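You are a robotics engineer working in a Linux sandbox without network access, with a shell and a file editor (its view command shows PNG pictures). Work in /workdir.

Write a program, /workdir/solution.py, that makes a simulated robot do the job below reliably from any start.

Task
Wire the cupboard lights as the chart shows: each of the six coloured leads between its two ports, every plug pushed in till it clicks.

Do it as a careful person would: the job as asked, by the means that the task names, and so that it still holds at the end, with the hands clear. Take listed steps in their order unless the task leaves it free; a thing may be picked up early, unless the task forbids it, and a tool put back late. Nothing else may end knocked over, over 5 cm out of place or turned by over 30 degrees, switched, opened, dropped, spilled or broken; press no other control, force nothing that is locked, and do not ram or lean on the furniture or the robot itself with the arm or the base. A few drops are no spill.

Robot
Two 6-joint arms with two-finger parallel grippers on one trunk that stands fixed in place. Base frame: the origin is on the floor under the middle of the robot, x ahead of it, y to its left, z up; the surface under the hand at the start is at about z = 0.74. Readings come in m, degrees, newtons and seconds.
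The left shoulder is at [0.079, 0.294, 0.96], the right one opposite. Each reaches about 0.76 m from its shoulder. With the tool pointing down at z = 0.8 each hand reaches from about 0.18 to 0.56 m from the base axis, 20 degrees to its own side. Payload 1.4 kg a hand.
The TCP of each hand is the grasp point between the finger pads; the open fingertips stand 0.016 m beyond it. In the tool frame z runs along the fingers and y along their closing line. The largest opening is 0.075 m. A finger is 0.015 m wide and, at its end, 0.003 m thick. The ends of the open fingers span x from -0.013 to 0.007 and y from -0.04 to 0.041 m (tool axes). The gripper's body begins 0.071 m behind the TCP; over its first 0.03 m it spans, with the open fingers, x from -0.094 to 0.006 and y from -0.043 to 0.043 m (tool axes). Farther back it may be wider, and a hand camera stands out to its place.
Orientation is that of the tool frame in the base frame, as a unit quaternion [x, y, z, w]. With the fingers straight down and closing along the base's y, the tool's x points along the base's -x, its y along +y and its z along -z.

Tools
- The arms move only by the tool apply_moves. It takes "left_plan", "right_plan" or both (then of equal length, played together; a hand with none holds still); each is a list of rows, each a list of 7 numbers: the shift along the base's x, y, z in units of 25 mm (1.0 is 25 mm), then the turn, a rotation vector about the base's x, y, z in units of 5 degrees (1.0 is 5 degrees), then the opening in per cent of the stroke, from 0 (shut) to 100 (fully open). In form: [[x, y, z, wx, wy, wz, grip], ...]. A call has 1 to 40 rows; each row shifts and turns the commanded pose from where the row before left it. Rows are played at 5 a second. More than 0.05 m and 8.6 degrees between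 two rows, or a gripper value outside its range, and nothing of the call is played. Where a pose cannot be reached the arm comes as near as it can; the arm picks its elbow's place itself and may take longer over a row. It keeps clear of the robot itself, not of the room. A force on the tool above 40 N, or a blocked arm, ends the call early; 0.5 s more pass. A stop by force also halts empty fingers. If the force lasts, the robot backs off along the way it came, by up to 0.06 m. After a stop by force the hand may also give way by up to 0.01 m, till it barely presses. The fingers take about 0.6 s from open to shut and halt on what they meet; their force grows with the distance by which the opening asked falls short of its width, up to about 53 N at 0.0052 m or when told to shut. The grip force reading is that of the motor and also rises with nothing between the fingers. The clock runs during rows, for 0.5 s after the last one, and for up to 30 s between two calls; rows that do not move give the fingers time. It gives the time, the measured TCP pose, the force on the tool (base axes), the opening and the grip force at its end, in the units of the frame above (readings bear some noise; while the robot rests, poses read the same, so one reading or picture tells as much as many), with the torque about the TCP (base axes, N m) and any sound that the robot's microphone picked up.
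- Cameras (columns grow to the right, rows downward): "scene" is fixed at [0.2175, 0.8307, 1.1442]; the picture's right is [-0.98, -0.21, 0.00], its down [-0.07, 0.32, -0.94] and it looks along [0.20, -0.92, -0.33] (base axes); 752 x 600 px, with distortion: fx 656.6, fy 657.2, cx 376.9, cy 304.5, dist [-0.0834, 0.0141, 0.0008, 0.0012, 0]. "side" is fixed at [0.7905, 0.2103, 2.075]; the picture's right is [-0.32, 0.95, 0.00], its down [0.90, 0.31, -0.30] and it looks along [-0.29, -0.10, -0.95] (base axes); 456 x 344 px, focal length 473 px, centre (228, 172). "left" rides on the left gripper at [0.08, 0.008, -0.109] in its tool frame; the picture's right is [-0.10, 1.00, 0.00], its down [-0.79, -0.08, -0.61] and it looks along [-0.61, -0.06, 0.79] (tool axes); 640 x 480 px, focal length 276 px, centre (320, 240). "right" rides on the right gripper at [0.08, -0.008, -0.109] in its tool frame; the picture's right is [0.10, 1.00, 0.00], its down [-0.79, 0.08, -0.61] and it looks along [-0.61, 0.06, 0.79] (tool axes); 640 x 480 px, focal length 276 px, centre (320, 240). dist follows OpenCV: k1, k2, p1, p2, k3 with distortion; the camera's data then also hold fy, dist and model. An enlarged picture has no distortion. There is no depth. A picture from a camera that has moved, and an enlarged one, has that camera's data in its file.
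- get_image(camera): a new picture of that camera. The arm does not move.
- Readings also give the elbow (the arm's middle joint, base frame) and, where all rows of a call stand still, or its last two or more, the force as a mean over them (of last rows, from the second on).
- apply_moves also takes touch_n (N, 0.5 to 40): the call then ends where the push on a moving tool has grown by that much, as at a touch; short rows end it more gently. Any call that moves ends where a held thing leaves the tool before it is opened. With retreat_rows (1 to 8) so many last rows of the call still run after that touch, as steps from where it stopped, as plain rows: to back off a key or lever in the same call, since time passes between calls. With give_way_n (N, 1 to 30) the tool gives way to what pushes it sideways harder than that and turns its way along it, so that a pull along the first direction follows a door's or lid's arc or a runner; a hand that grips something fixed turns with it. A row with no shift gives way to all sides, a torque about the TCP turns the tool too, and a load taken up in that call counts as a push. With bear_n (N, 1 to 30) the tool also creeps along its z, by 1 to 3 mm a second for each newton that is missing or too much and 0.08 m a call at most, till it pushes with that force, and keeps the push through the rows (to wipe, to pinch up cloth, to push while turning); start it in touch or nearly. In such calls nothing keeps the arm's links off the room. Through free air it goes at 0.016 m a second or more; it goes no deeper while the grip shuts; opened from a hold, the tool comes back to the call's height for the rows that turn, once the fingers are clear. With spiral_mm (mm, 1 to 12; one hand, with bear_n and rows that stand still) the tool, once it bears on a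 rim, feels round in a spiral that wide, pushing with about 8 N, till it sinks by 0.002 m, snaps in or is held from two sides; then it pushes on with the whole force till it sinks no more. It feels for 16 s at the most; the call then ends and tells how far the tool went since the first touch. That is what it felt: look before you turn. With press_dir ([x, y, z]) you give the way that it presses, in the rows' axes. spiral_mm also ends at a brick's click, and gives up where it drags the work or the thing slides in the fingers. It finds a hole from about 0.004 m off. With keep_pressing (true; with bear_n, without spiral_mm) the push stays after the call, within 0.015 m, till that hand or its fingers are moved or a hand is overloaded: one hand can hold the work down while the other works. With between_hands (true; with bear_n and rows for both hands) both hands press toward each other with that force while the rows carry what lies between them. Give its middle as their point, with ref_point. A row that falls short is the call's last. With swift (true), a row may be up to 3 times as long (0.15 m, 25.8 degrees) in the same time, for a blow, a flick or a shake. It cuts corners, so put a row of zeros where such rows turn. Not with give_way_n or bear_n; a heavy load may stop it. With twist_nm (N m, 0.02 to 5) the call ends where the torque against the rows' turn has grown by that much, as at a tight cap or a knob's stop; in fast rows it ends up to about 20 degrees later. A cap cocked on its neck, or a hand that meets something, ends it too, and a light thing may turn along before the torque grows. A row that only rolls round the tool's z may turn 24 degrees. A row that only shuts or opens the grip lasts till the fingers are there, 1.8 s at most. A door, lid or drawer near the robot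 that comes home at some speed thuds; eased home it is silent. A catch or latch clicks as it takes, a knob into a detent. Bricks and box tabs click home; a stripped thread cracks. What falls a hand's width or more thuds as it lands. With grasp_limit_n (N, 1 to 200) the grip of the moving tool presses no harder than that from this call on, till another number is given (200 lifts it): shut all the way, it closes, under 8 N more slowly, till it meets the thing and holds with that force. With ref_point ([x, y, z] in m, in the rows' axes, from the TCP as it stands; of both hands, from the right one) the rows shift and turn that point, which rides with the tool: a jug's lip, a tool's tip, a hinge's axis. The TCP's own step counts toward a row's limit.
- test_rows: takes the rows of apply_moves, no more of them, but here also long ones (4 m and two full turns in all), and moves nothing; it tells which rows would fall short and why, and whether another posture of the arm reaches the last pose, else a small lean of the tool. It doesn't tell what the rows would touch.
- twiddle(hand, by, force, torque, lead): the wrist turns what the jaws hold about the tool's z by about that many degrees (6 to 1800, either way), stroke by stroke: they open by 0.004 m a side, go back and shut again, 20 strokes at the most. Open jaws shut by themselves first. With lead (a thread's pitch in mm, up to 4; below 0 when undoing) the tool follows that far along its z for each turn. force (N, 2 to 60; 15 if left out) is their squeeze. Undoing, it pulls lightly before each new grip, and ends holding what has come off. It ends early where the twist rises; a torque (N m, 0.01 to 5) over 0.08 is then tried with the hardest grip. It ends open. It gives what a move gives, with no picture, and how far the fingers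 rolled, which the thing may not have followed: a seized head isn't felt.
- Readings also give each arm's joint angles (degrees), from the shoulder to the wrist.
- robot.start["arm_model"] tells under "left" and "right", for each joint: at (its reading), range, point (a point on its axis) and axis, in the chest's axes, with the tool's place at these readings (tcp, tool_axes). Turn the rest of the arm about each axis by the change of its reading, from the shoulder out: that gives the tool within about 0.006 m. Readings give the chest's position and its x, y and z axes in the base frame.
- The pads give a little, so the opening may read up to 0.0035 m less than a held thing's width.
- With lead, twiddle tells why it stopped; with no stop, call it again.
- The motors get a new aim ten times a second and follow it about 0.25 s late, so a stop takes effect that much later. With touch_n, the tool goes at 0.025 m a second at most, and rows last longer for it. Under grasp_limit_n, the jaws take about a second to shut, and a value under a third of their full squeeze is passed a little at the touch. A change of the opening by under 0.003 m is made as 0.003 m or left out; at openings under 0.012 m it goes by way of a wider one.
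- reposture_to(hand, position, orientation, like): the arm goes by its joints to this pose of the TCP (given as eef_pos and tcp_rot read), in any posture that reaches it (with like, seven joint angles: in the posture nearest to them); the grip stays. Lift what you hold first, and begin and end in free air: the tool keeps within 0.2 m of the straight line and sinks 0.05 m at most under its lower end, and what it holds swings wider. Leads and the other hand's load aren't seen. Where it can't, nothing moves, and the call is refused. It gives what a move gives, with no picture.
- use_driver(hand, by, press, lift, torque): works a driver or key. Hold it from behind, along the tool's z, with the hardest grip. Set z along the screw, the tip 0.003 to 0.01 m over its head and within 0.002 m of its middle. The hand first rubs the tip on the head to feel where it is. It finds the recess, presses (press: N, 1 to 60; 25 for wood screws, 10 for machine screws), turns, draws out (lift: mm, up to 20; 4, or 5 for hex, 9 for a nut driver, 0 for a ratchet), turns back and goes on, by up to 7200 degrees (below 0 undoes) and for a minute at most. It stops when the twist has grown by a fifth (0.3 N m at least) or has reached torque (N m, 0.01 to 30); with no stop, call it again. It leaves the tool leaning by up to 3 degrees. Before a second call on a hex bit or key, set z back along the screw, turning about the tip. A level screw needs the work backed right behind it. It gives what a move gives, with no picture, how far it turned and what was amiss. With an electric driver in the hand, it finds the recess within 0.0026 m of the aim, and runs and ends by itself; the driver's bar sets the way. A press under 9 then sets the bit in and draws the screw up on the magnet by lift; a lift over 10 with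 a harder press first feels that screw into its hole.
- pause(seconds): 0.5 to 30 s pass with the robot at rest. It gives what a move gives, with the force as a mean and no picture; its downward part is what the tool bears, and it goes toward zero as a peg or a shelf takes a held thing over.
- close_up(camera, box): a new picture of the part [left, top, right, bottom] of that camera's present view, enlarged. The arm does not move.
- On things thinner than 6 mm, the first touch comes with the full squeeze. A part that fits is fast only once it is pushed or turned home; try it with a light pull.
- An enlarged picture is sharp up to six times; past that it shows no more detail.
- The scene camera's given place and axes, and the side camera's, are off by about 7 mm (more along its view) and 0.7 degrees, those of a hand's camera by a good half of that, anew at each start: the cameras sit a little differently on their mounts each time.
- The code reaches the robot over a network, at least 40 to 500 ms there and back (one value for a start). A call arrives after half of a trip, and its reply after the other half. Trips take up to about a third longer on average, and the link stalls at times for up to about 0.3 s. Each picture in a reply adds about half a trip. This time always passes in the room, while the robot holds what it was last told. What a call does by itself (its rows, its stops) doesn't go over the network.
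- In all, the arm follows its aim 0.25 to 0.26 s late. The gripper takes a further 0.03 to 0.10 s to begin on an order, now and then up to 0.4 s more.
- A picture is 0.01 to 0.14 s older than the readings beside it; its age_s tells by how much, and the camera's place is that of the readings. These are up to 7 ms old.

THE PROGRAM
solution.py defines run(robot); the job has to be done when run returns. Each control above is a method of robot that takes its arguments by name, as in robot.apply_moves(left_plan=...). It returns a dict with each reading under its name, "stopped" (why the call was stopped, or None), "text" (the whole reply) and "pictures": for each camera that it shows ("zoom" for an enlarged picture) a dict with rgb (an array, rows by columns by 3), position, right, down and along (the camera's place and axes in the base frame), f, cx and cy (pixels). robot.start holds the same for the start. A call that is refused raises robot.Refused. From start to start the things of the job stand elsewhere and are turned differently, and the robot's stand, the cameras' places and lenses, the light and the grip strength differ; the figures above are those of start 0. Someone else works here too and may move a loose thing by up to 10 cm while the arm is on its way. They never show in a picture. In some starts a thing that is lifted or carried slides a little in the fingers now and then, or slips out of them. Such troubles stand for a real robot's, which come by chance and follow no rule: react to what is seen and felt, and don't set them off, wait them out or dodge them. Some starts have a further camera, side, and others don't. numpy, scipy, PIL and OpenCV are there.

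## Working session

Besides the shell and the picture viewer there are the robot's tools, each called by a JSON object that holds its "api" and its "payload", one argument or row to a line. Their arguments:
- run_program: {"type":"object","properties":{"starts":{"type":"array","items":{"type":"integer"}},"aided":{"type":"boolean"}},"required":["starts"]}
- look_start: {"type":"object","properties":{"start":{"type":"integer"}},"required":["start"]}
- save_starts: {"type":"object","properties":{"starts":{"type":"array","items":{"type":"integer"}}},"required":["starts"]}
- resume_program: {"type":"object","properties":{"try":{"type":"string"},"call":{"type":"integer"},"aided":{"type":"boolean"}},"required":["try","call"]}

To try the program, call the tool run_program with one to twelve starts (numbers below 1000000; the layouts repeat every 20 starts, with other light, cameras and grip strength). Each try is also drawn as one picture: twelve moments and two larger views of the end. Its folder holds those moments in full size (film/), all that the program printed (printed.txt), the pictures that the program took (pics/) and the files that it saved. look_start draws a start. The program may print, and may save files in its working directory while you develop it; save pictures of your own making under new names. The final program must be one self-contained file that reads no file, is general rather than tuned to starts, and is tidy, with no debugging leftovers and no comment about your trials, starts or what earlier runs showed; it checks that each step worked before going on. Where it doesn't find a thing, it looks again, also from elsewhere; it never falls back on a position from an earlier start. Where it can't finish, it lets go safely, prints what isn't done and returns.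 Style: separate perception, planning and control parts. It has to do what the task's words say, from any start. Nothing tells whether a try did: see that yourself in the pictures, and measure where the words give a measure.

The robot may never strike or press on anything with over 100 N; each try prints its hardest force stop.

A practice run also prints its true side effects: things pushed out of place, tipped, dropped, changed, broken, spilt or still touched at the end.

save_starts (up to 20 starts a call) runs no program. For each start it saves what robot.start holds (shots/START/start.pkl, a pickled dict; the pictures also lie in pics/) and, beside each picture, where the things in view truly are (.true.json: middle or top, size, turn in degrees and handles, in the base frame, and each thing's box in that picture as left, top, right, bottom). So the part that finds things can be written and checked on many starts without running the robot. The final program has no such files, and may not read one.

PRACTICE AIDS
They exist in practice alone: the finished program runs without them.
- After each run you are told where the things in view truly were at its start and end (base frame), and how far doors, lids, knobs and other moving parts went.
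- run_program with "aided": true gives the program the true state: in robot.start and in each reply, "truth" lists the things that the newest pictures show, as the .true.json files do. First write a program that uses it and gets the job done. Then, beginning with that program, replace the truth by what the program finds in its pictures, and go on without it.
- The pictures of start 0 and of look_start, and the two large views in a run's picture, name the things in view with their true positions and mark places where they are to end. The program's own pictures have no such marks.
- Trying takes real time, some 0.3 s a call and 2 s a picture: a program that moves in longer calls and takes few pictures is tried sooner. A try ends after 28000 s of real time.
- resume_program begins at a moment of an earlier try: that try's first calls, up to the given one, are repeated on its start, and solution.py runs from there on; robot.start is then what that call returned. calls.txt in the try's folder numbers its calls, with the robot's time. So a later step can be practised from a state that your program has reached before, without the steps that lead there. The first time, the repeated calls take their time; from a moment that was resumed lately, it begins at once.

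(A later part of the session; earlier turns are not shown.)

View /workdir/v/a.png

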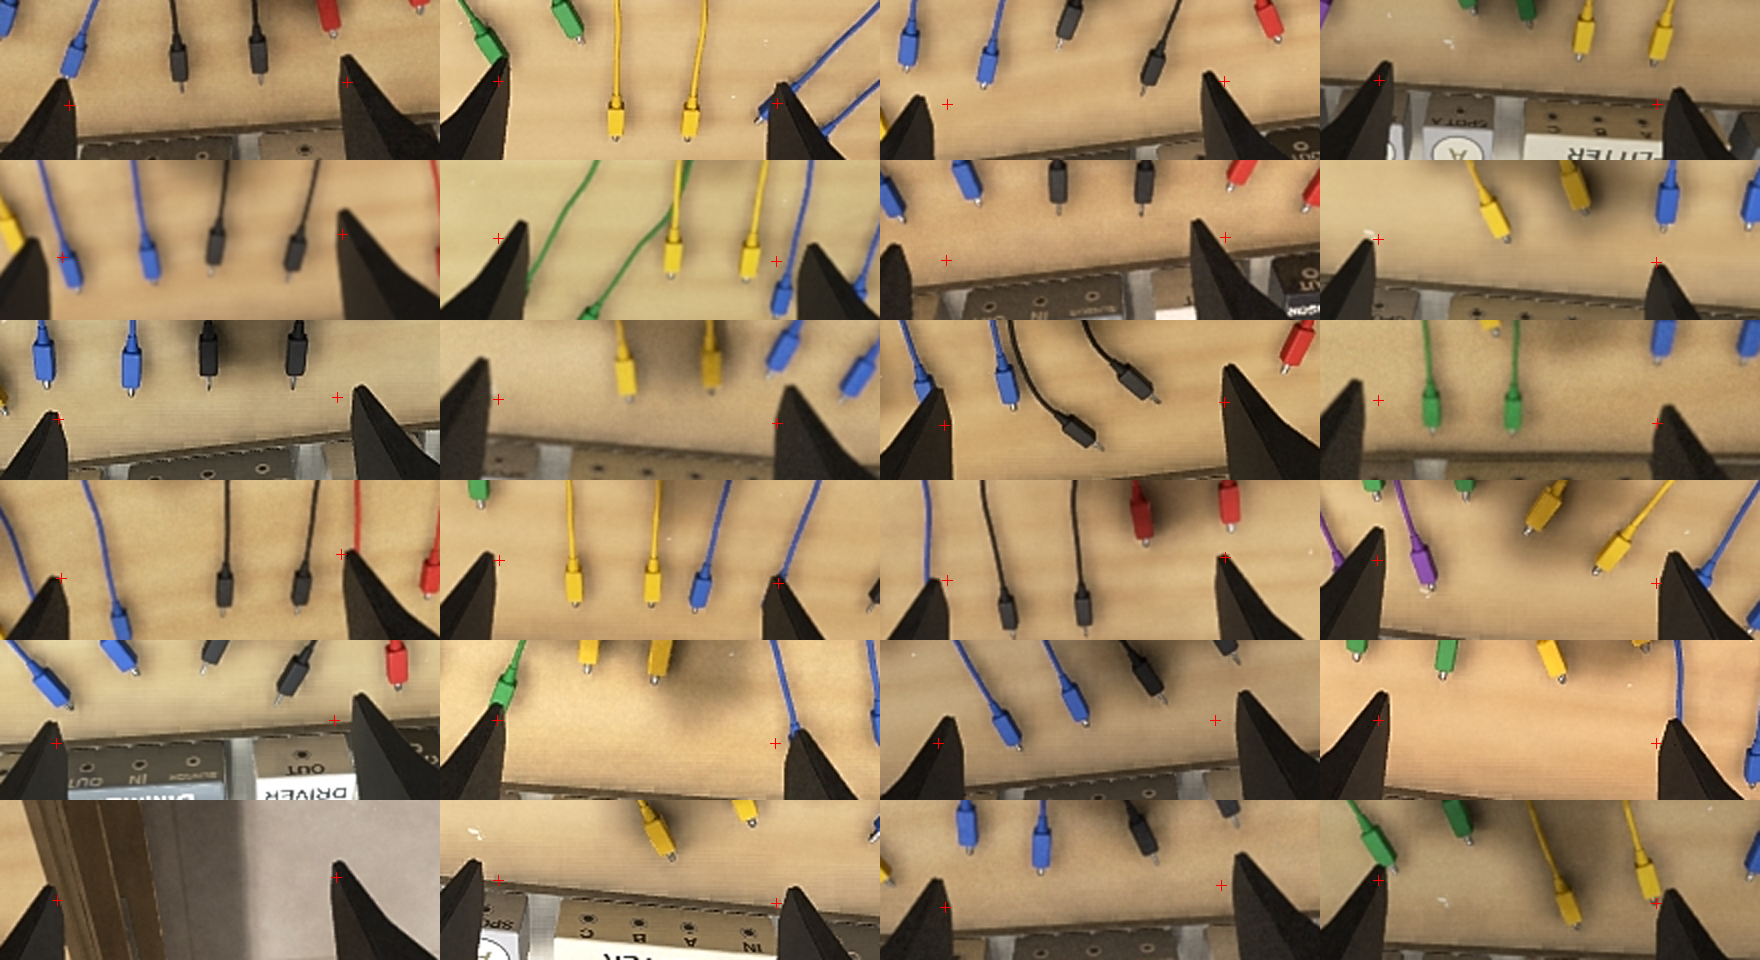

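```bash
cd /workdir; mkdir -p src; cat > src/00_head.py <<'E'
"""Wire the cupboard lights: plug each of six leads into the two ports that the chart gives.

All work is done in the *board frame*: origin on the table under the first port, x into
the devices, y to the left along their fronts, z up. Each arm is calibrated against the
row of ports, so that its hand camera and fingertips are known in that frame.

Parts: the kit and the hand, geometry, perception, calibration, planning, control, the job.
"""
import itertools
from dataclasses import dataclass

import cv2
import numpy as np
from scipy import ndimage
from scipy.spatial.transform import Rotation

# --------------------------------------------------------------------------------------
# The kit and the hand (metres, degrees)
# --------------------------------------------------------------------------------------
PORT_NAMES = ("SENSOR OUT", "DRIVER OUT", "DIMMER SENSOR", "DIMMER IN", "DIMMER OUT",
              "SPLITTER IN", "SPLITTER A", "SPLITTER B", "SPLITTER C",
              "SPOT A", "SPOT B", "SPOT C")
PORT_HEIGHT = 0.0355
PORTS = np.array([[0.0, -0.001 * s, PORT_HEIGHT]
                  for s in (0, 80, 160, 200, 240, 305, 349, 385, 421, 493, 561, 629)])
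CHART = {"black": (0, 2), "red": (1, 3), "blue": (4, 5),
         "green": (6, 9), "yellow": (7, 10), "purple": (8, 11)}
LEAD_OF_PORT = {port: colour for colour, ports in CHART.items() for port in ports}
HOLE_RADIUS = [0.002 if LEAD_OF_PORT[port] == "black" else 0.003 for port in range(len(PORTS))]
COLLAR_RADIUS = 0.0052
TABLE_Z = 0.74

STROKE = 0.075
FINGER_APEX = np.array([0.0045, 0.0015, 0.016])   # tool frame; y counts outward from the pad
E
cat > src/10_geometry.py <<'E'


# --------------------------------------------------------------------------------------
# Geometry
# --------------------------------------------------------------------------------------
def unit(v):
    return v / np.linalg.norm(v, axis=-1, keepdims=True)


def skew(v):
    """Cross-product matrices of one or more vectors."""
    return np.cross(np.eye(3), np.asarray(v)[..., None, :])


def turn(rotvec):
    return cv2.Rodrigues(np.asarray(rotvec, float))[0]


def rotvec_of(matrix):
    return Rotation.from_matrix(matrix).as_rotvec()


def heading(yaw, dip=0.0):
    """Axes whose x points along this yaw, and below the level by this dip."""
    return turn([0, 0, np.radians(yaw)]) @ turn([0, np.radians(dip), 0])


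def tool_axes(yaw, pitch):
    """Tool axes with the fingers pitched forward from straight down, toward this yaw."""
    return heading(yaw, -pitch) @ np.diag([-1.0, 1.0, -1.0])


@dataclass
class Pose:
    R: np.ndarray
    p: np.ndarray

    def __matmul__(self, other):
        return Pose(self.R @ other.R, self.R @ other.p + self.p)

    def __call__(self, points):
        return np.asarray(points) @ self.R.T + self.p

    def inverse(self):
        return Pose(self.R.T, -self.R.T @ self.p)

    def shifted(self, shift):
        return Pose(self.R, self.p + shift)

    def nudged(self, twist):
        """Shifted by twist[:3] and turned about its own origin by twist[3:]."""
        return Pose(turn(twist[3:]) @ self.R, self.p + twist[:3])

    def twist_to(self, other):
        return np.r_[other.p - self.p, rotvec_of(other.R @ self.R.T)]

    @property
    def yaw(self):
        return float(np.degrees(np.arctan2(self.R[1, 0], self.R[0, 0])))


class Chain:
    """Kinematics of one arm, in the base frame."""
    JOINTS = [0, 1, 3, 4, 5, 6]

    def __init__(self, start, side):
        model, chest = start["arm_model"][side], np.array(start["chest position"])
        self.home = np.radians(model["at"])[self.JOINTS]
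        self.limits = np.radians(model["range"])[self.JOINTS]
        self.points = np.array(model["point"])[self.JOINTS] + chest
        self.axes = unit(np.array(model["axis"])[self.JOINTS])
        self.tool = Pose(turn(rotvec_of(np.array(model["tool_axes"]).T)), model["tcp"] + chest)

    def forward(self, q):
        """The tool's pose and its Jacobian (shift over turn)."""
        link, axes, points = Pose(np.eye(3), np.zeros(3)), [], []
        for axis, point, angle in zip(self.axes, self.points, q - self.home):
            axes.append(link.R @ axis)
            points.append(link(point))
            rotation = turn(axis * angle)
            link = link @ Pose(rotation, point - rotation @ point)
        tool = link @ self.tool
        return tool, np.vstack([np.cross(axes, tool.p - np.array(points)).T, np.transpose(axes)])

    def inverse(self, pose, q):
        """The joint angles near q that come closest to a pose."""
        for _ in range(40):
            tool, jacobian = self.forward(q)
            step = np.linalg.solve(jacobian.T @ jacobian + 1e-6 * np.eye(6),
                                   jacobian.T @ tool.twist_to(pose))
            size = np.abs(step).max()
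            q = q + step * min(1.0, 0.3 / max(size, 1e-9))
            if size < 1e-6:
                break
        return q

    def reaches(self, pose, q, margin=np.radians(3)):
        inside = np.all((q > self.limits[:, 0] + margin) & (q < self.limits[:, 1] - margin))
        return bool(inside and np.abs(self.forward(q)[0].twist_to(pose)).max() < 1e-3)


@dataclass
class View:
    """A hand camera's picture, the joint readings beside it, and the camera's pose."""
    rgb: np.ndarray
    f: float
    centre: np.ndarray
    q: np.ndarray
    pose: Pose

    def project(self, points):
        local = (points - self.pose.p) @ self.pose.R
        return local[..., :2] / np.maximum(local[..., 2:], 1e-3) * self.f + self.centre

    def rays(self, pixels):
        flat = (pixels - self.centre) / self.f
        return np.concatenate([flat, np.ones_like(flat[..., :1])], -1) @ self.pose.R.T

    def on_plane(self, pixels, axis, level):
        """Where the pixels' rays meet the plane on which this coordinate has this level."""
        rays = self.rays(pixels)
        return self.pose.p + rays * ((level - self.pose.p[axis]) / rays[..., axis])[..., None]

    def covers(self, pixels, margin=0):
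        size = np.array(self.rgb.shape[1::-1])
        return np.all((pixels > margin) & (pixels < size - margin), axis=-1)

    def pixel_jacobian(self, points):
        """How the points' pixels change with a nudge of the camera's pose."""
        offset = points - self.pose.p
        local = offset @ self.pose.R
        lens = np.zeros((len(points), 2, 3))
        lens[:, 0, 0] = lens[:, 1, 1] = self.f / local[:, 2]
        lens[:, :, 2] = -self.f * local[:, :2] / local[:, 2:] ** 2
        lens = lens @ self.pose.R.T
        return np.concatenate([-lens, lens @ skew(offset)], axis=2).reshape(-1, 6)


def sample(image, pixels, outside=None):
    """An image's values at a 2-D array of pixel positions."""
    at = (pixels - 0.5).astype(np.float32)
    if outside is None:
        return cv2.remap(image, at, None, cv2.INTER_LINEAR, borderMode=cv2.BORDER_REPLICATE)
    return cv2.remap(image, at, None, cv2.INTER_LINEAR, borderValue=(outside,) * 4)
E
cat > src/20_ports.py <<'E'


# --------------------------------------------------------------------------------------
# Perception: ports
# --------------------------------------------------------------------------------------
FACE_STEP = 0.0004      # size of a pixel in pictures rectified onto the devices' fronts
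PORT_PATCH = 17         # half width of a port's patch, in such pixels
PATCH_RADII = FACE_STEP * np.hypot(*np.mgrid[-PORT_PATCH:PORT_PATCH + 1, -PORT_PATCH:PORT_PATCH + 1])


def log_grey(rgb):
    return np.log(cv2.cvtColor(rgb, cv2.COLOR_RGB2GRAY).astype(np.float32) + 8)


def face_points(centre, half_y, half_z):
    """A grid on the devices' front plane, as the robot faces it."""
    rows, columns = np.mgrid[-half_z:half_z + 1, -half_y:half_y + 1]
    return centre - FACE_STEP * np.stack([0 * rows, columns, rows], -1)


def port_response(face, hole_radius):
    """By how much a collar is brighter than the hole in it, at each pixel."""
    weight = np.clip((COLLAR_RADIUS - PATCH_RADII) / 0.0008 + 0.5, 0, 1)
    kernel = np.clip((PATCH_RADII - hole_radius) / 0.0008 + 0.5, 0, 1)
    kernel = (kernel - np.average(kernel, weights=weight)) * weight
    return cv2.filter2D(face, -1, (2 * kernel / np.abs(kernel).sum()).astype(np.float32))


def roundness(face, row, column):
    """The share of a patch's contrast that is the same in all directions."""
    patch = cv2.getRectSubPix(face, PATCH_RADII.shape, (float(column), float(row)))
    inside = PATCH_RADII < 0.0062
    values, ring = patch[inside], np.round(PATCH_RADII[inside] / FACE_STEP).astype(int)
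    profile = np.bincount(ring, values) / np.bincount(ring)
    return 1 - np.var(values - profile[ring]) / (np.var(values) + 1e-6)


def peak_near(response, row, column, reach):
    """The sub-pixel place and height of the highest peak within reach, if there is one."""
    window = response[row - reach:row + reach + 1, column - reach:column + reach + 1]
    r, c = np.unravel_index(window.argmax(), window.shape)
    if min(r, c) == 0 or max(r, c) == 2 * reach:
        return None
    shift = [0.5 * (a - b) / min(a - 2 * window[r, c] + b, -1e-9)
             for a, b in ((window[r - 1, c], window[r + 1, c]), (window[r, c - 1], window[r, c + 1]))]
    return row - reach + r + shift[0], column - reach + c + shift[1], window[r, c]


def track_ports(view, ports, doubt):
    """The pixels of those of these empty ports that show within `doubt` of where expected."""
    grey = log_grey(view.rgb)
    reach = int(doubt / FACE_STEP)
    half = reach + PORT_PATCH + 1
    found = {}
    for port in ports:
        sight = PORTS[port] - view.pose.p
        scale = view.f * unit(sight)[0] / np.linalg.norm(sight)
        if scale < 420 or not view.covers(view.project(PORTS[port]), 0.007 * scale):
            continue
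        face = sample(grey, view.project(face_points(PORTS[port], half, half)))
        peak = peak_near(port_response(face, HOLE_RADIUS[port]), half, half, reach)
        if peak and peak[2] > 0.2 and roundness(face, peak[0], peak[1]) > 0.75:
            found[port] = view.project(PORTS[port] - FACE_STEP * np.array([0, peak[1] - half, peak[0] - half]))
    return found


def port_candidates(view):
    """Pixels of everything that looks like a port near the board's supposed front."""
    pixels = view.project(face_points(np.array([0, view.pose.p[1], PORT_HEIGHT]), 900, 170))
    face = sample(log_grey(view.rgb), pixels)
    response = np.maximum(port_response(face, 0.002), port_response(face, 0.003))
    peaks = (response == ndimage.maximum_filter(response, 15)) & (response > 0.2) & view.covers(pixels, 6)
    rated = [(roundness(face, r, c), r, c) for r, c in zip(*np.nonzero(peaks))]
    return np.array([pixels[r, c] for rating, r, c in sorted(rated, reverse=True)[:30] if rating > 0.55])


def identify_ports(view):
    """Pick the row of ports out of a picture by its spacing, knowing its place only roughly."""
    pixels = port_candidates(view)
    if len(pixels) < 5:
        return {}
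    rays, along = unit(view.rays(pixels)), -PORTS[:, 1]
    rows = set()
    for a, b in itertools.combinations(rays, 2):
        row = np.abs(rays @ unit(np.cross(a, b))) < 2.0 / view.f
        if row.sum() >= 5:
            rows.add(tuple(np.flatnonzero(row)))
    best, best_score = {}, 0.0
    for row, yaw in itertools.product(map(np.array, rows), np.arange(-30, 30.1, 1.0)):
        local = rays[row] @ heading(yaw)
        spread = -local[:, 1] / local[:, 0]
        i, j = np.nonzero(spread[None] > spread[:, None] + 0.25)
        k, m = np.triu_indices(len(along), 2)
        distance = (along[m] - along[k])[None] / (spread[j] - spread[i])[:, None]
        offset = along[k][None] - distance * spread[i][:, None]
        sensible = np.abs(distance + view.pose.p[0]) < 0.11
        if not sensible.any():
            continue
        placed = distance[sensible][:, None] * spread + offset[sensible][:, None]
        misses = np.abs(placed[:, :, None] - along)
        scores = np.exp(-(misses.min(1) / 0.002) ** 2).sum(1)
        if scores.max() > best_score:
            best_score, miss = scores.max(), misses[scores.argmax()]
            best = {port: pixels[row[miss[:, port].argmin()]]
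                    for port in range(len(along)) if miss[:, port].min() < 0.003}
    return best if best_score > 5.2 else {}
E
cat > src/40_calib.py <<'E'


# --------------------------------------------------------------------------------------
# Calibration
# --------------------------------------------------------------------------------------
class Calibration:
    """Where one hand and its camera truly are in the board frame, given the joint readings.

    The unknowns are an offset for each joint, the camera's seat on the hand and the board's
    place. They are fitted to all sightings of ports; what is left over at the latest
    sighting is kept as a local correction.
    """
    OFFSETS, SEAT, BOARD = slice(0, 6), slice(6, 12), slice(12, 16)
    LOCAL_DOUBT = np.r_[[0.0008] * 3, np.radians([0.2] * 3)]
    PIXEL_DOUBT = 0.3 / 276

    def __init__(self, chain, given_seat):
        self.chain, self.given_seat = chain, given_seat
        self.prior = np.r_[np.zeros(12), 0.57, 0.31, TABLE_Z, 0.0]
        self.doubt = np.r_[np.radians([1.0, 1.5, 1.5, 2.5, 2.5, 2.5]), [0.005] * 3, np.radians([0.4] * 3),
                           0.1, 0.2, 0.004, 0.3]
        self.state = self.prior.copy()
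        self.sightings = []
        self.local = np.zeros(6)

    @property
    def board(self):
        """The board frame in the base frame."""
        x, y, z, yaw = self.state[self.BOARD]
        return Pose(turn([0, 0, yaw]), np.array([x, y, z]))

    @property
    def seat(self):
        """The camera in the tool frame; its errors turn it about the fingertips."""
        shift, rotation = self.state[6:9], turn(self.state[9:12])
        pivot = FINGER_APEX * [1, 0, 1]
        return Pose(rotation, pivot + shift - rotation @ pivot) @ self.given_seat

    def tool(self, q):
        return self.board.inverse() @ self.chain.forward(q + self.state[self.OFFSETS] + self.local)[0]

    def camera(self, q):
        return self.tool(q) @ self.seat

    def jacobian(self, q):
        """The tool's Jacobian in the board's axes."""
        return np.kron(np.eye(2), self.board.R.T) @ self.chain.forward(q + self.state[self.OFFSETS])[1]

    def joints(self, tool, near):
        """The joint readings at which the tool has this pose."""
        offsets = self.state[self.OFFSETS] + self.local
        return self.chain.inverse(self.board @ tool, near + offsets) - offsets

    def set_seat(self, shift):
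        self.prior[6:9] = self.state[6:9] = shift
        self.doubt[6:9] = 0.0004

    def add(self, view, pixels):
        """Take in a sighting of ports, {port: pixel}, and put the view at its fitted pose."""
        flat = (np.array(list(pixels.values())) - view.centre) / view.f
        self.sightings.append((view.q, PORTS[list(pixels)], flat))
        for _ in range(8):
            normal = np.diag(self.doubt ** -2.0)
            gradient = normal @ (self.prior - self.state)
            for sighting in self.sightings:
                miss, by_state, _, covariance = self._linearise(*sighting)
                weighed = np.linalg.solve(covariance, np.c_[by_state, miss])
                trust = 1 / (1 + max(0.0, miss @ weighed[:, -1] / len(miss) - 3) / 10) if len(self.sightings) > 4 else 1
                normal += trust * by_state.T @ weighed[:, :-1]
                gradient += trust * by_state.T @ weighed[:, -1]
            step = np.linalg.solve(normal, gradient)
            self.state += step
            if np.abs(step).max() < 1e-3:
                break
        miss, _, by_nudge, covariance = self._linearise(*self.sightings[-1])
        nudge = self.LOCAL_DOUBT ** 2 * (by_nudge.T @ np.linalg.solve(covariance, miss))
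        self.local = np.zeros(6)
        tool = self.camera(view.q).nudged(nudge) @ self.seat.inverse()
        self.local = np.linalg.solve(self.jacobian(view.q), self.tool(view.q).twist_to(tool))
        view.pose = self.camera(view.q)

    def _linearise(self, q, points, flat):
        tool = self.board.inverse() @ self.chain.forward(q + self.state[self.OFFSETS])[0]
        view = View(None, 1.0, np.zeros(2), q, tool @ self.seat)
        camera, none, up = view.pose.p, np.zeros((3, 3)), np.array([0.0, 0.0, 1.0])
        by_joints = self.jacobian(q)
        by_joints[:3] -= skew(camera - tool.p) @ by_joints[3:]
        lever = skew(camera - tool(FINGER_APEX * [1, 0, 1]))
        by_seat = np.block([[tool.R, -lever @ tool.R], [none, tool.R]])
        by_board = np.c_[np.r_[-self.board.R.T, none], np.r_[-np.cross(up, camera), -up]]
        by_nudge = view.pixel_jacobian(points)
        miss = (flat - view.project(points)).ravel()
        covariance = (by_nudge * self.LOCAL_DOUBT ** 2) @ by_nudge.T + self.PIXEL_DOUBT ** 2 * np.eye(len(miss))
        return miss, by_nudge @ np.hstack([by_joints, by_seat, by_board]), by_nudge, covariance
E
cat > t_cal.py <<'E'
import pickle,time,sys
exec(''.join(open(f'src/{n}.py').read() for n in ('00_head','10_geometry','20_ports','40_calib')))
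np.set_printoptions(precision=4,suppress=True,linewidth=200)
def campose(p): return Pose(turn(rotvec_of(np.array([p['right'],p['down'],p['along']]).T)),np.array(p['position']))
for s in (0,3):
  st=pickle.load(open(f'shots/{s}/start.pkl','rb'));L=pickle.load(open(f'runs/005_start{s}/log.pkl','rb'))
  for side in ('left','right'):
    ch=Chain(st,side);seat=ch.tool.inverse()@campose(st['pictures'][side]);cal=Calibration(ch,seat)
    for l in L:
        if l['side']!=side: continue
        p=l['pic'];q=ch.inverse(campose(p)@seat.inverse(),np.radians(l['read'][side+'_joint angles'])[ch.JOINTS])
        cal.local[:]=0
        v=View(p['rgb'],p['f'],np.array([p['cx'],p['cy']]),q,cal.camera(q));t=time.time()
        px=identify_ports(v) if not cal.sightings else track_ports(v,range(12),0.012)
        if px:
            e=np.array([v.on_plane(px[k],0,0)-PORTS[k] for k in px]).mean(0)*1e3
            cal.add(v,px);print(side,list(px),'pred err',e.round(1),'res',np.abs([v.project(PORTS[k])-px[k] for k in px]).max().round(2),'local',np.degrees(cal.local).round(2),round(time.time()-t,2))
        else: print('none')
    print(np.degrees(cal.state[:6]).round(2),cal.state[6:9]*1e3,np.degrees(cal.state[9:12]),cal.state[12:15],np.degrees(cal.state[15]))
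E
python3 t_cal.py
```

```text
left [0, 1, 2, 3, 4, 5, 6, 7] pred err [  0.   19.5 -33.4] res 0.16 local [ 0.   -0.01  0.   -0.    0.   -0.  ] 0.17
left [0, 1, 2, 3, 4, 5, 6, 7, 8, 9] pred err [ 0.  -3.8  2.3] res 0.05 local [-0.06  0.05  0.02  0.04 -0.04  0.05] 0.02
left [2, 3, 4, 5, 6, 7, 8, 9, 10, 11] pred err [ 0.  -0.2  5.4] res 0.08 local [-0.05  0.1  -0.01  0.05 -0.11  0.05] 0.02
left [4, 5, 6, 7, 8, 9, 10] pred err [ 0.  -0.9  4.1] res 0.1 local [ 0.    0.07 -0.02  0.12  0.02 -0.02] 0.01
left [0, 1, 2, 3, 4, 5, 6, 7, 8] pred err [0.  3.2 0.3] res 0.07 local [ 0.13 -0.05  0.01  0.02 -0.04 -0.  ] 0.02
left [0, 1, 2, 3, 4, 5, 6] pred err [ 0.   0.6 -0.5] res 0.1 local [ 0.07 -0.16  0.1   0.01  0.12  0.01] 0.02
left [0, 1, 2, 3, 4, 5] pred err [-0.  -2.3 -0.2] res 0.08 local [-0.1  -0.07  0.04  0.01  0.14  0.08] 0.01
left [1, 2, 3, 4, 5, 6, 7, 8] pred err [ 0.  -2.   0.7] res 0.1 local [-0.09  0.02  0.08 -0.01  0.09  0.14] 0.02
left [1, 2, 3, 5, 6, 7, 8, 9] pred err [ 0.  -0.5 -0.1] res 0.07 local [-0.07 -0.07  0.12 -0.13 -0.06  0.04] 0.02
left [0, 1, 3, 4] pred err [ 0.  -0.3 -2.1] res 0.14 local [ 0.08 -0.16  0.02 -0.03  0.1  -0.06] 0.02
[ 0.    0.88  0.36 -3.41 -1.17 -0.88] [ 1.1136 -0.8968 -9.364 ] [-0.0653 -0.0113  0.0275] [0.5485 0.3299 0.7326] -0.3464903748112558
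right [5, 6, 7, 8, 9, 10, 11] pred err [  0.   36.5 -40.1] res 0.2 local [-0.01 -0.01  0.   -0.   -0.01  0.01] 0.12
right [2, 3, 4, 5, 6, 7, 8, 9, 10, 11] pred err [0.  4.2 2.1] res 0.05 local [-0.05  0.03  0.04  0.07 -0.01  0.07] 0.01
right [0, 1, 2, 3, 4, 5, 6, 7, 8, 9, 10] pred err [0.  0.2 5.7] res 0.09 local [-0.04  0.08  0.    0.09 -0.09  0.08] 0.02
right [1, 2, 3, 4, 5, 6, 7, 8] pred err [-0.   0.9  5. ] res 0.09 local [-0.02  0.06  0.02  0.07 -0.06 -0.01] 0.02
right [5, 6, 7, 8, 9, 10, 11] pred err [ 0.  -3.4  1.1] res 0.1 local [ 0.16 -0.02  0.    0.05 -0.06  0.02] 0.01
right [5, 6, 7, 8, 9, 10, 11] pred err [ 0.  -0.8 -0.7] res 0.12 local [ 0.05 -0.15  0.1  -0.01  0.04  0.02] 0.01
right [6, 7, 8, 9, 10, 11] pred err [ 0.   3.  -0.8] res 0.09 local [-0.14 -0.09  0.05  0.01  0.17  0.07] 0.01
right [4, 5, 6, 7, 8, 9, 10] pred err [-0.   2.7  0.1] res 0.07 local [-0.13 -0.02  0.15 -0.06  0.1   0.12] 0.02
right [2, 3, 4, 5, 6, 7, 9, 10, 11] pred err [0.  0.9 0.1] res 0.08 local [-0.04 -0.03  0.05 -0.02 -0.    0.09] 0.02
right [7, 8, 9, 10, 11] pred err [ 0.  -0.1 -1.9] res 0.11 local [ 0.11 -0.13  0.01 -0.04  0.09 -0.01] 0.02
[-0.03  0.98  0.03 -2.69 -0.82  2.5 ] [  2.2863  -0.7053 -11.3224] [ 0.111  -0.3504  0.0677] [0.5472 0.3397 0.7328] 0.07792672965623751
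none
left [0, 1, 2, 3, 4, 5, 6, 7, 8] pred err [   0.  -104.8    0.4] res 0.19 local [ 0.01  0.   -0.01  0.01  0.02 -0.01] 0.18
left [0, 1, 2, 3, 4, 5, 6, 7, 8, 9, 10] pred err [-0.   0.2  2.3] res 0.07 local [ 0.    0.03 -0.01  0.06 -0.01 -0.01] 0.02
left [2, 3, 4, 5, 6, 7, 8, 9] pred err [0.  3.5 1.9] res 0.05 local [ 0.09  0.06 -0.1   0.14  0.04 -0.11] 0.01
left [0, 1, 2, 3, 4, 5] pred err [0.  4.6 0.7] res 0.1 local [ 0.07  0.01  0.06 -0.11 -0.24  0.01] 0.01
left [0, 1, 2, 3, 4] pred err [ 0.  -0.2 -0.8] res 0.06 local [-0.03 -0.08  0.05 -0.02 -0.04 -0.03] 0.01
left [0, 1, 2, 3] pred err [ 0.  -2.4 -0.7] res 0.13 local [-0.14 -0.08  0.03  0.    0.11  0.05] 0.01
left [0, 1, 2, 3, 4, 5] pred err [ 0.  -1.9 -0.1] res 0.09 local [-0.11 -0.01  0.1  -0.04  0.06  0.09] 0.01
left [0, 1, 2, 3, 4, 5, 6, 7, 8] pred err [ 0.  -0.6  0.7] res 0.13 local [-0.12 -0.05  0.15 -0.21 -0.15  0.02] 0.02
left [0, 2] pred err [ 0.  -0.6 -2. ] res 0.18 local [ 0.06 -0.1  -0.01 -0.03  0.07  0.01] 0.01
[-0.01  0.71  0.24  1.77  2.84 -0.48] [ 0.9995 -0.4016 -2.2223] [-0.1783  0.2814  0.0145] [0.5315 0.2447 0.7373] 0.8510882177768945
right [2, 3, 4, 5, 6, 7, 8, 9, 10, 11] pred err [  0.  -77.1 -19.7] res 0.21 local [ 0.   -0.    0.    0.    0.01 -0.  ] 0.14
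right [1, 2, 3, 4, 5, 6, 7, 8, 9, 10] pred err [0.  3.6 2.5] res 0.03 local [-0.08  0.06  0.02  0.02 -0.05  0.06] 0.02
right [0, 1, 2, 3, 4, 5, 6, 7, 8] pred err [0.  0.1 4.8] res 0.03 local [-0.04  0.07  0.01  0.05 -0.1   0.06] 0.01
right [0, 1, 2, 3, 4, 5] pred err [ 0.  -0.1  2.9] res 0.07 local [ 0.04  0.05 -0.04  0.13  0.02 -0.09] 0.01
right [2, 3, 4, 5, 6, 7, 8, 9, 10] pred err [ 0.  -3.3  0.5] res 0.08 local [ 0.11 -0.05  0.06 -0.05 -0.13 -0.01] 0.02
right [3, 4, 5, 6, 7, 8, 9, 10, 11] pred err [ 0.  -0.5 -0.4] res 0.1 local [ 0.06 -0.19  0.14  0.    0.09  0.  ] 0.02
right [5, 6, 7, 8, 9, 10, 11] pred err [0.  3.1 1.3] res 0.06 local [-0.11 -0.07  0.06  0.04  0.19  0.03] 0.02
right [2, 3, 4, 5, 6, 7, 8, 9] pred err [0.  2.2 0. ] res 0.08 local [-0.07  0.02  0.03  0.03  0.14  0.07] 0.02
right [1, 2, 3, 4, 5, 7, 8, 9] pred err [0.  0.2 1.5] res 0.07 local [-0.07  0.01  0.09 -0.13 -0.14  0.04] 0.02
right [5, 6, 7, 9, 10, 11] pred err [ 0.   0.1 -2.2] res 0.11 local [ 0.13 -0.17  0.03 -0.05  0.15 -0.02] 0.02
[-0.01  0.67  0.46 -2.64 -1.38 -2.55] [ 3.2883  1.371  -5.1585] [ 0.1946  0.2649 -0.0727] [0.5434 0.2377 0.7334] 0.3396586560319844
```

```bash
cd /workdir; cat > an3.py <<'E'
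import json,cv2,numpy as np
np.set_printoptions(precision=2,suppress=True,linewidth=200)
D={}
def feat(c): 
    l=np.log(np.array(c,float)+4);return np.stack([l.mean(-1),l[...,0]-l[...,1],l[...,2]-l[...,1]],-1)
for s in range(20):
  for side in ('left','right'):
    im=cv2.imread(f'shots/{s}/pics/000_{side}.png')[:,:,::-1];T=json.load(open(f'shots/{s}/pics/000_{side}.true.json'))['things']
    pl=[t for t in T if 'plug' in t['name'] and t['box'][3]<195 and t['box'][0]>5 and t['box'][2]<635 and t['box'][1]>3]
    if len(pl)<2: continue
    tb=np.concatenate([im[max(0,t['box'][1]-25):t['box'][3]+5,max(0,t['box'][0]-20):t['box'][2]+20].reshape(-1,3) for t in pl]);w=np.median(tb,0)
    D.setdefault('wood',[]).append(feat(w))
    f=feat(tb)-feat(w);sh=f[(f[:,0]<-0.3)&(f[:,0]>-0.8)&(abs(f[:,1])<0.15)&(abs(f[:,2])<0.3)]
    if len(sh)>300: D.setdefault('shadow',[]).append(np.median(sh,0))
    for t in pl:
        b=t['box'];x,y=(b[0]+b[2])//2,(b[1]+b[3])//2
        D.setdefault(t['name'],[]).append(feat(np.median(im[y-2:y+3,x-1:x+2].reshape(-1,3),0))-feat(w))
    f=feat(im[:200]).reshape(-1,3)-feat(w);p=f[(f[:,1]>0.05)&(f[:,2]>0.9)]
    if len(p)>100: D.setdefault('purple',[]).append(np.median(p,0))
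for k,v in D.items():
    v=np.array(v);print(k,len(v),'min',v.min(0),'5%',np.percentile(v,5,0),'med',np.median(v,0),'95%',np.percentile(v,95,0),'max',v.max(0))
E
python3 an3.py
```

```text
Traceback (most recent call last):
  File "/workdir/an3.py", line 9, in <module>
    pl=[t for t in T if 'plug' in t['name'] and t['box'][3]<195 and t['box'][0]>5 and t['box'][2]<635 and t['box'][1]>3]
                                                ~^^^^^^^
KeyError: 'box'
```

```bash
cd /workdir; sed -i "s/'plug' in t\['name'\] and /'plug' in t['name'] and 'box' in t and /" an3.py; python3 an3.py
```

```text
wood 22 min [ 4.39  0.1  -0.39] 5% [ 4.67  0.14 -0.38] med [ 4.99  0.18 -0.33] 95% [ 5.14  0.23 -0.28] max [ 5.18  0.23 -0.28]
shadow 19 min [-0.5  -0.02 -0.09] 5% [-0.49 -0.02 -0.06] med [-0.43  0.03 -0.03] 95% [-0.38  0.05 -0.  ] max [-0.36  0.06 -0.  ]
red plug 15 min [-0.82  0.85  0.14] 5% [-0.64  0.87  0.15] med [-0.51  0.96  0.19] 95% [-0.34  1.01  0.24] max [-0.34  1.03  0.24]
blue plug 9 min [-0.36 -0.68  0.83] 5% [-0.33 -0.66  0.83] med [-0.23 -0.6   0.87] 95% [-0.15 -0.54  0.89] max [-0.13 -0.54  0.9 ]
green plug 29 min [-0.95 -1.04 -0.52] 5% [-0.92 -0.93 -0.44] med [-0.46 -0.8  -0.26] 95% [-0.08 -0.73 -0.18] max [ 0.01 -0.63 -0.09]
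purple 18 min [-0.76  0.29  0.94] 5% [-0.75  0.3   0.95] med [-0.42  0.36  1.  ] 95% [-0.08  0.41  1.05] max [0.06 0.42 1.06]
black plug 7 min [-1.31 -0.18  0.24] 5% [-1.31 -0.18  0.25] med [-1.06 -0.14  0.3 ] 95% [-0.81 -0.07  0.39] max [-0.76 -0.07  0.42]
yellow plug 14 min [-0.41 -0.05 -1.08] 5% [-0.4  -0.01 -1.07] med [-0.17  0.05 -0.93] 95% [ 0.11  0.11 -0.74] max [ 0.12  0.11 -0.73]
```

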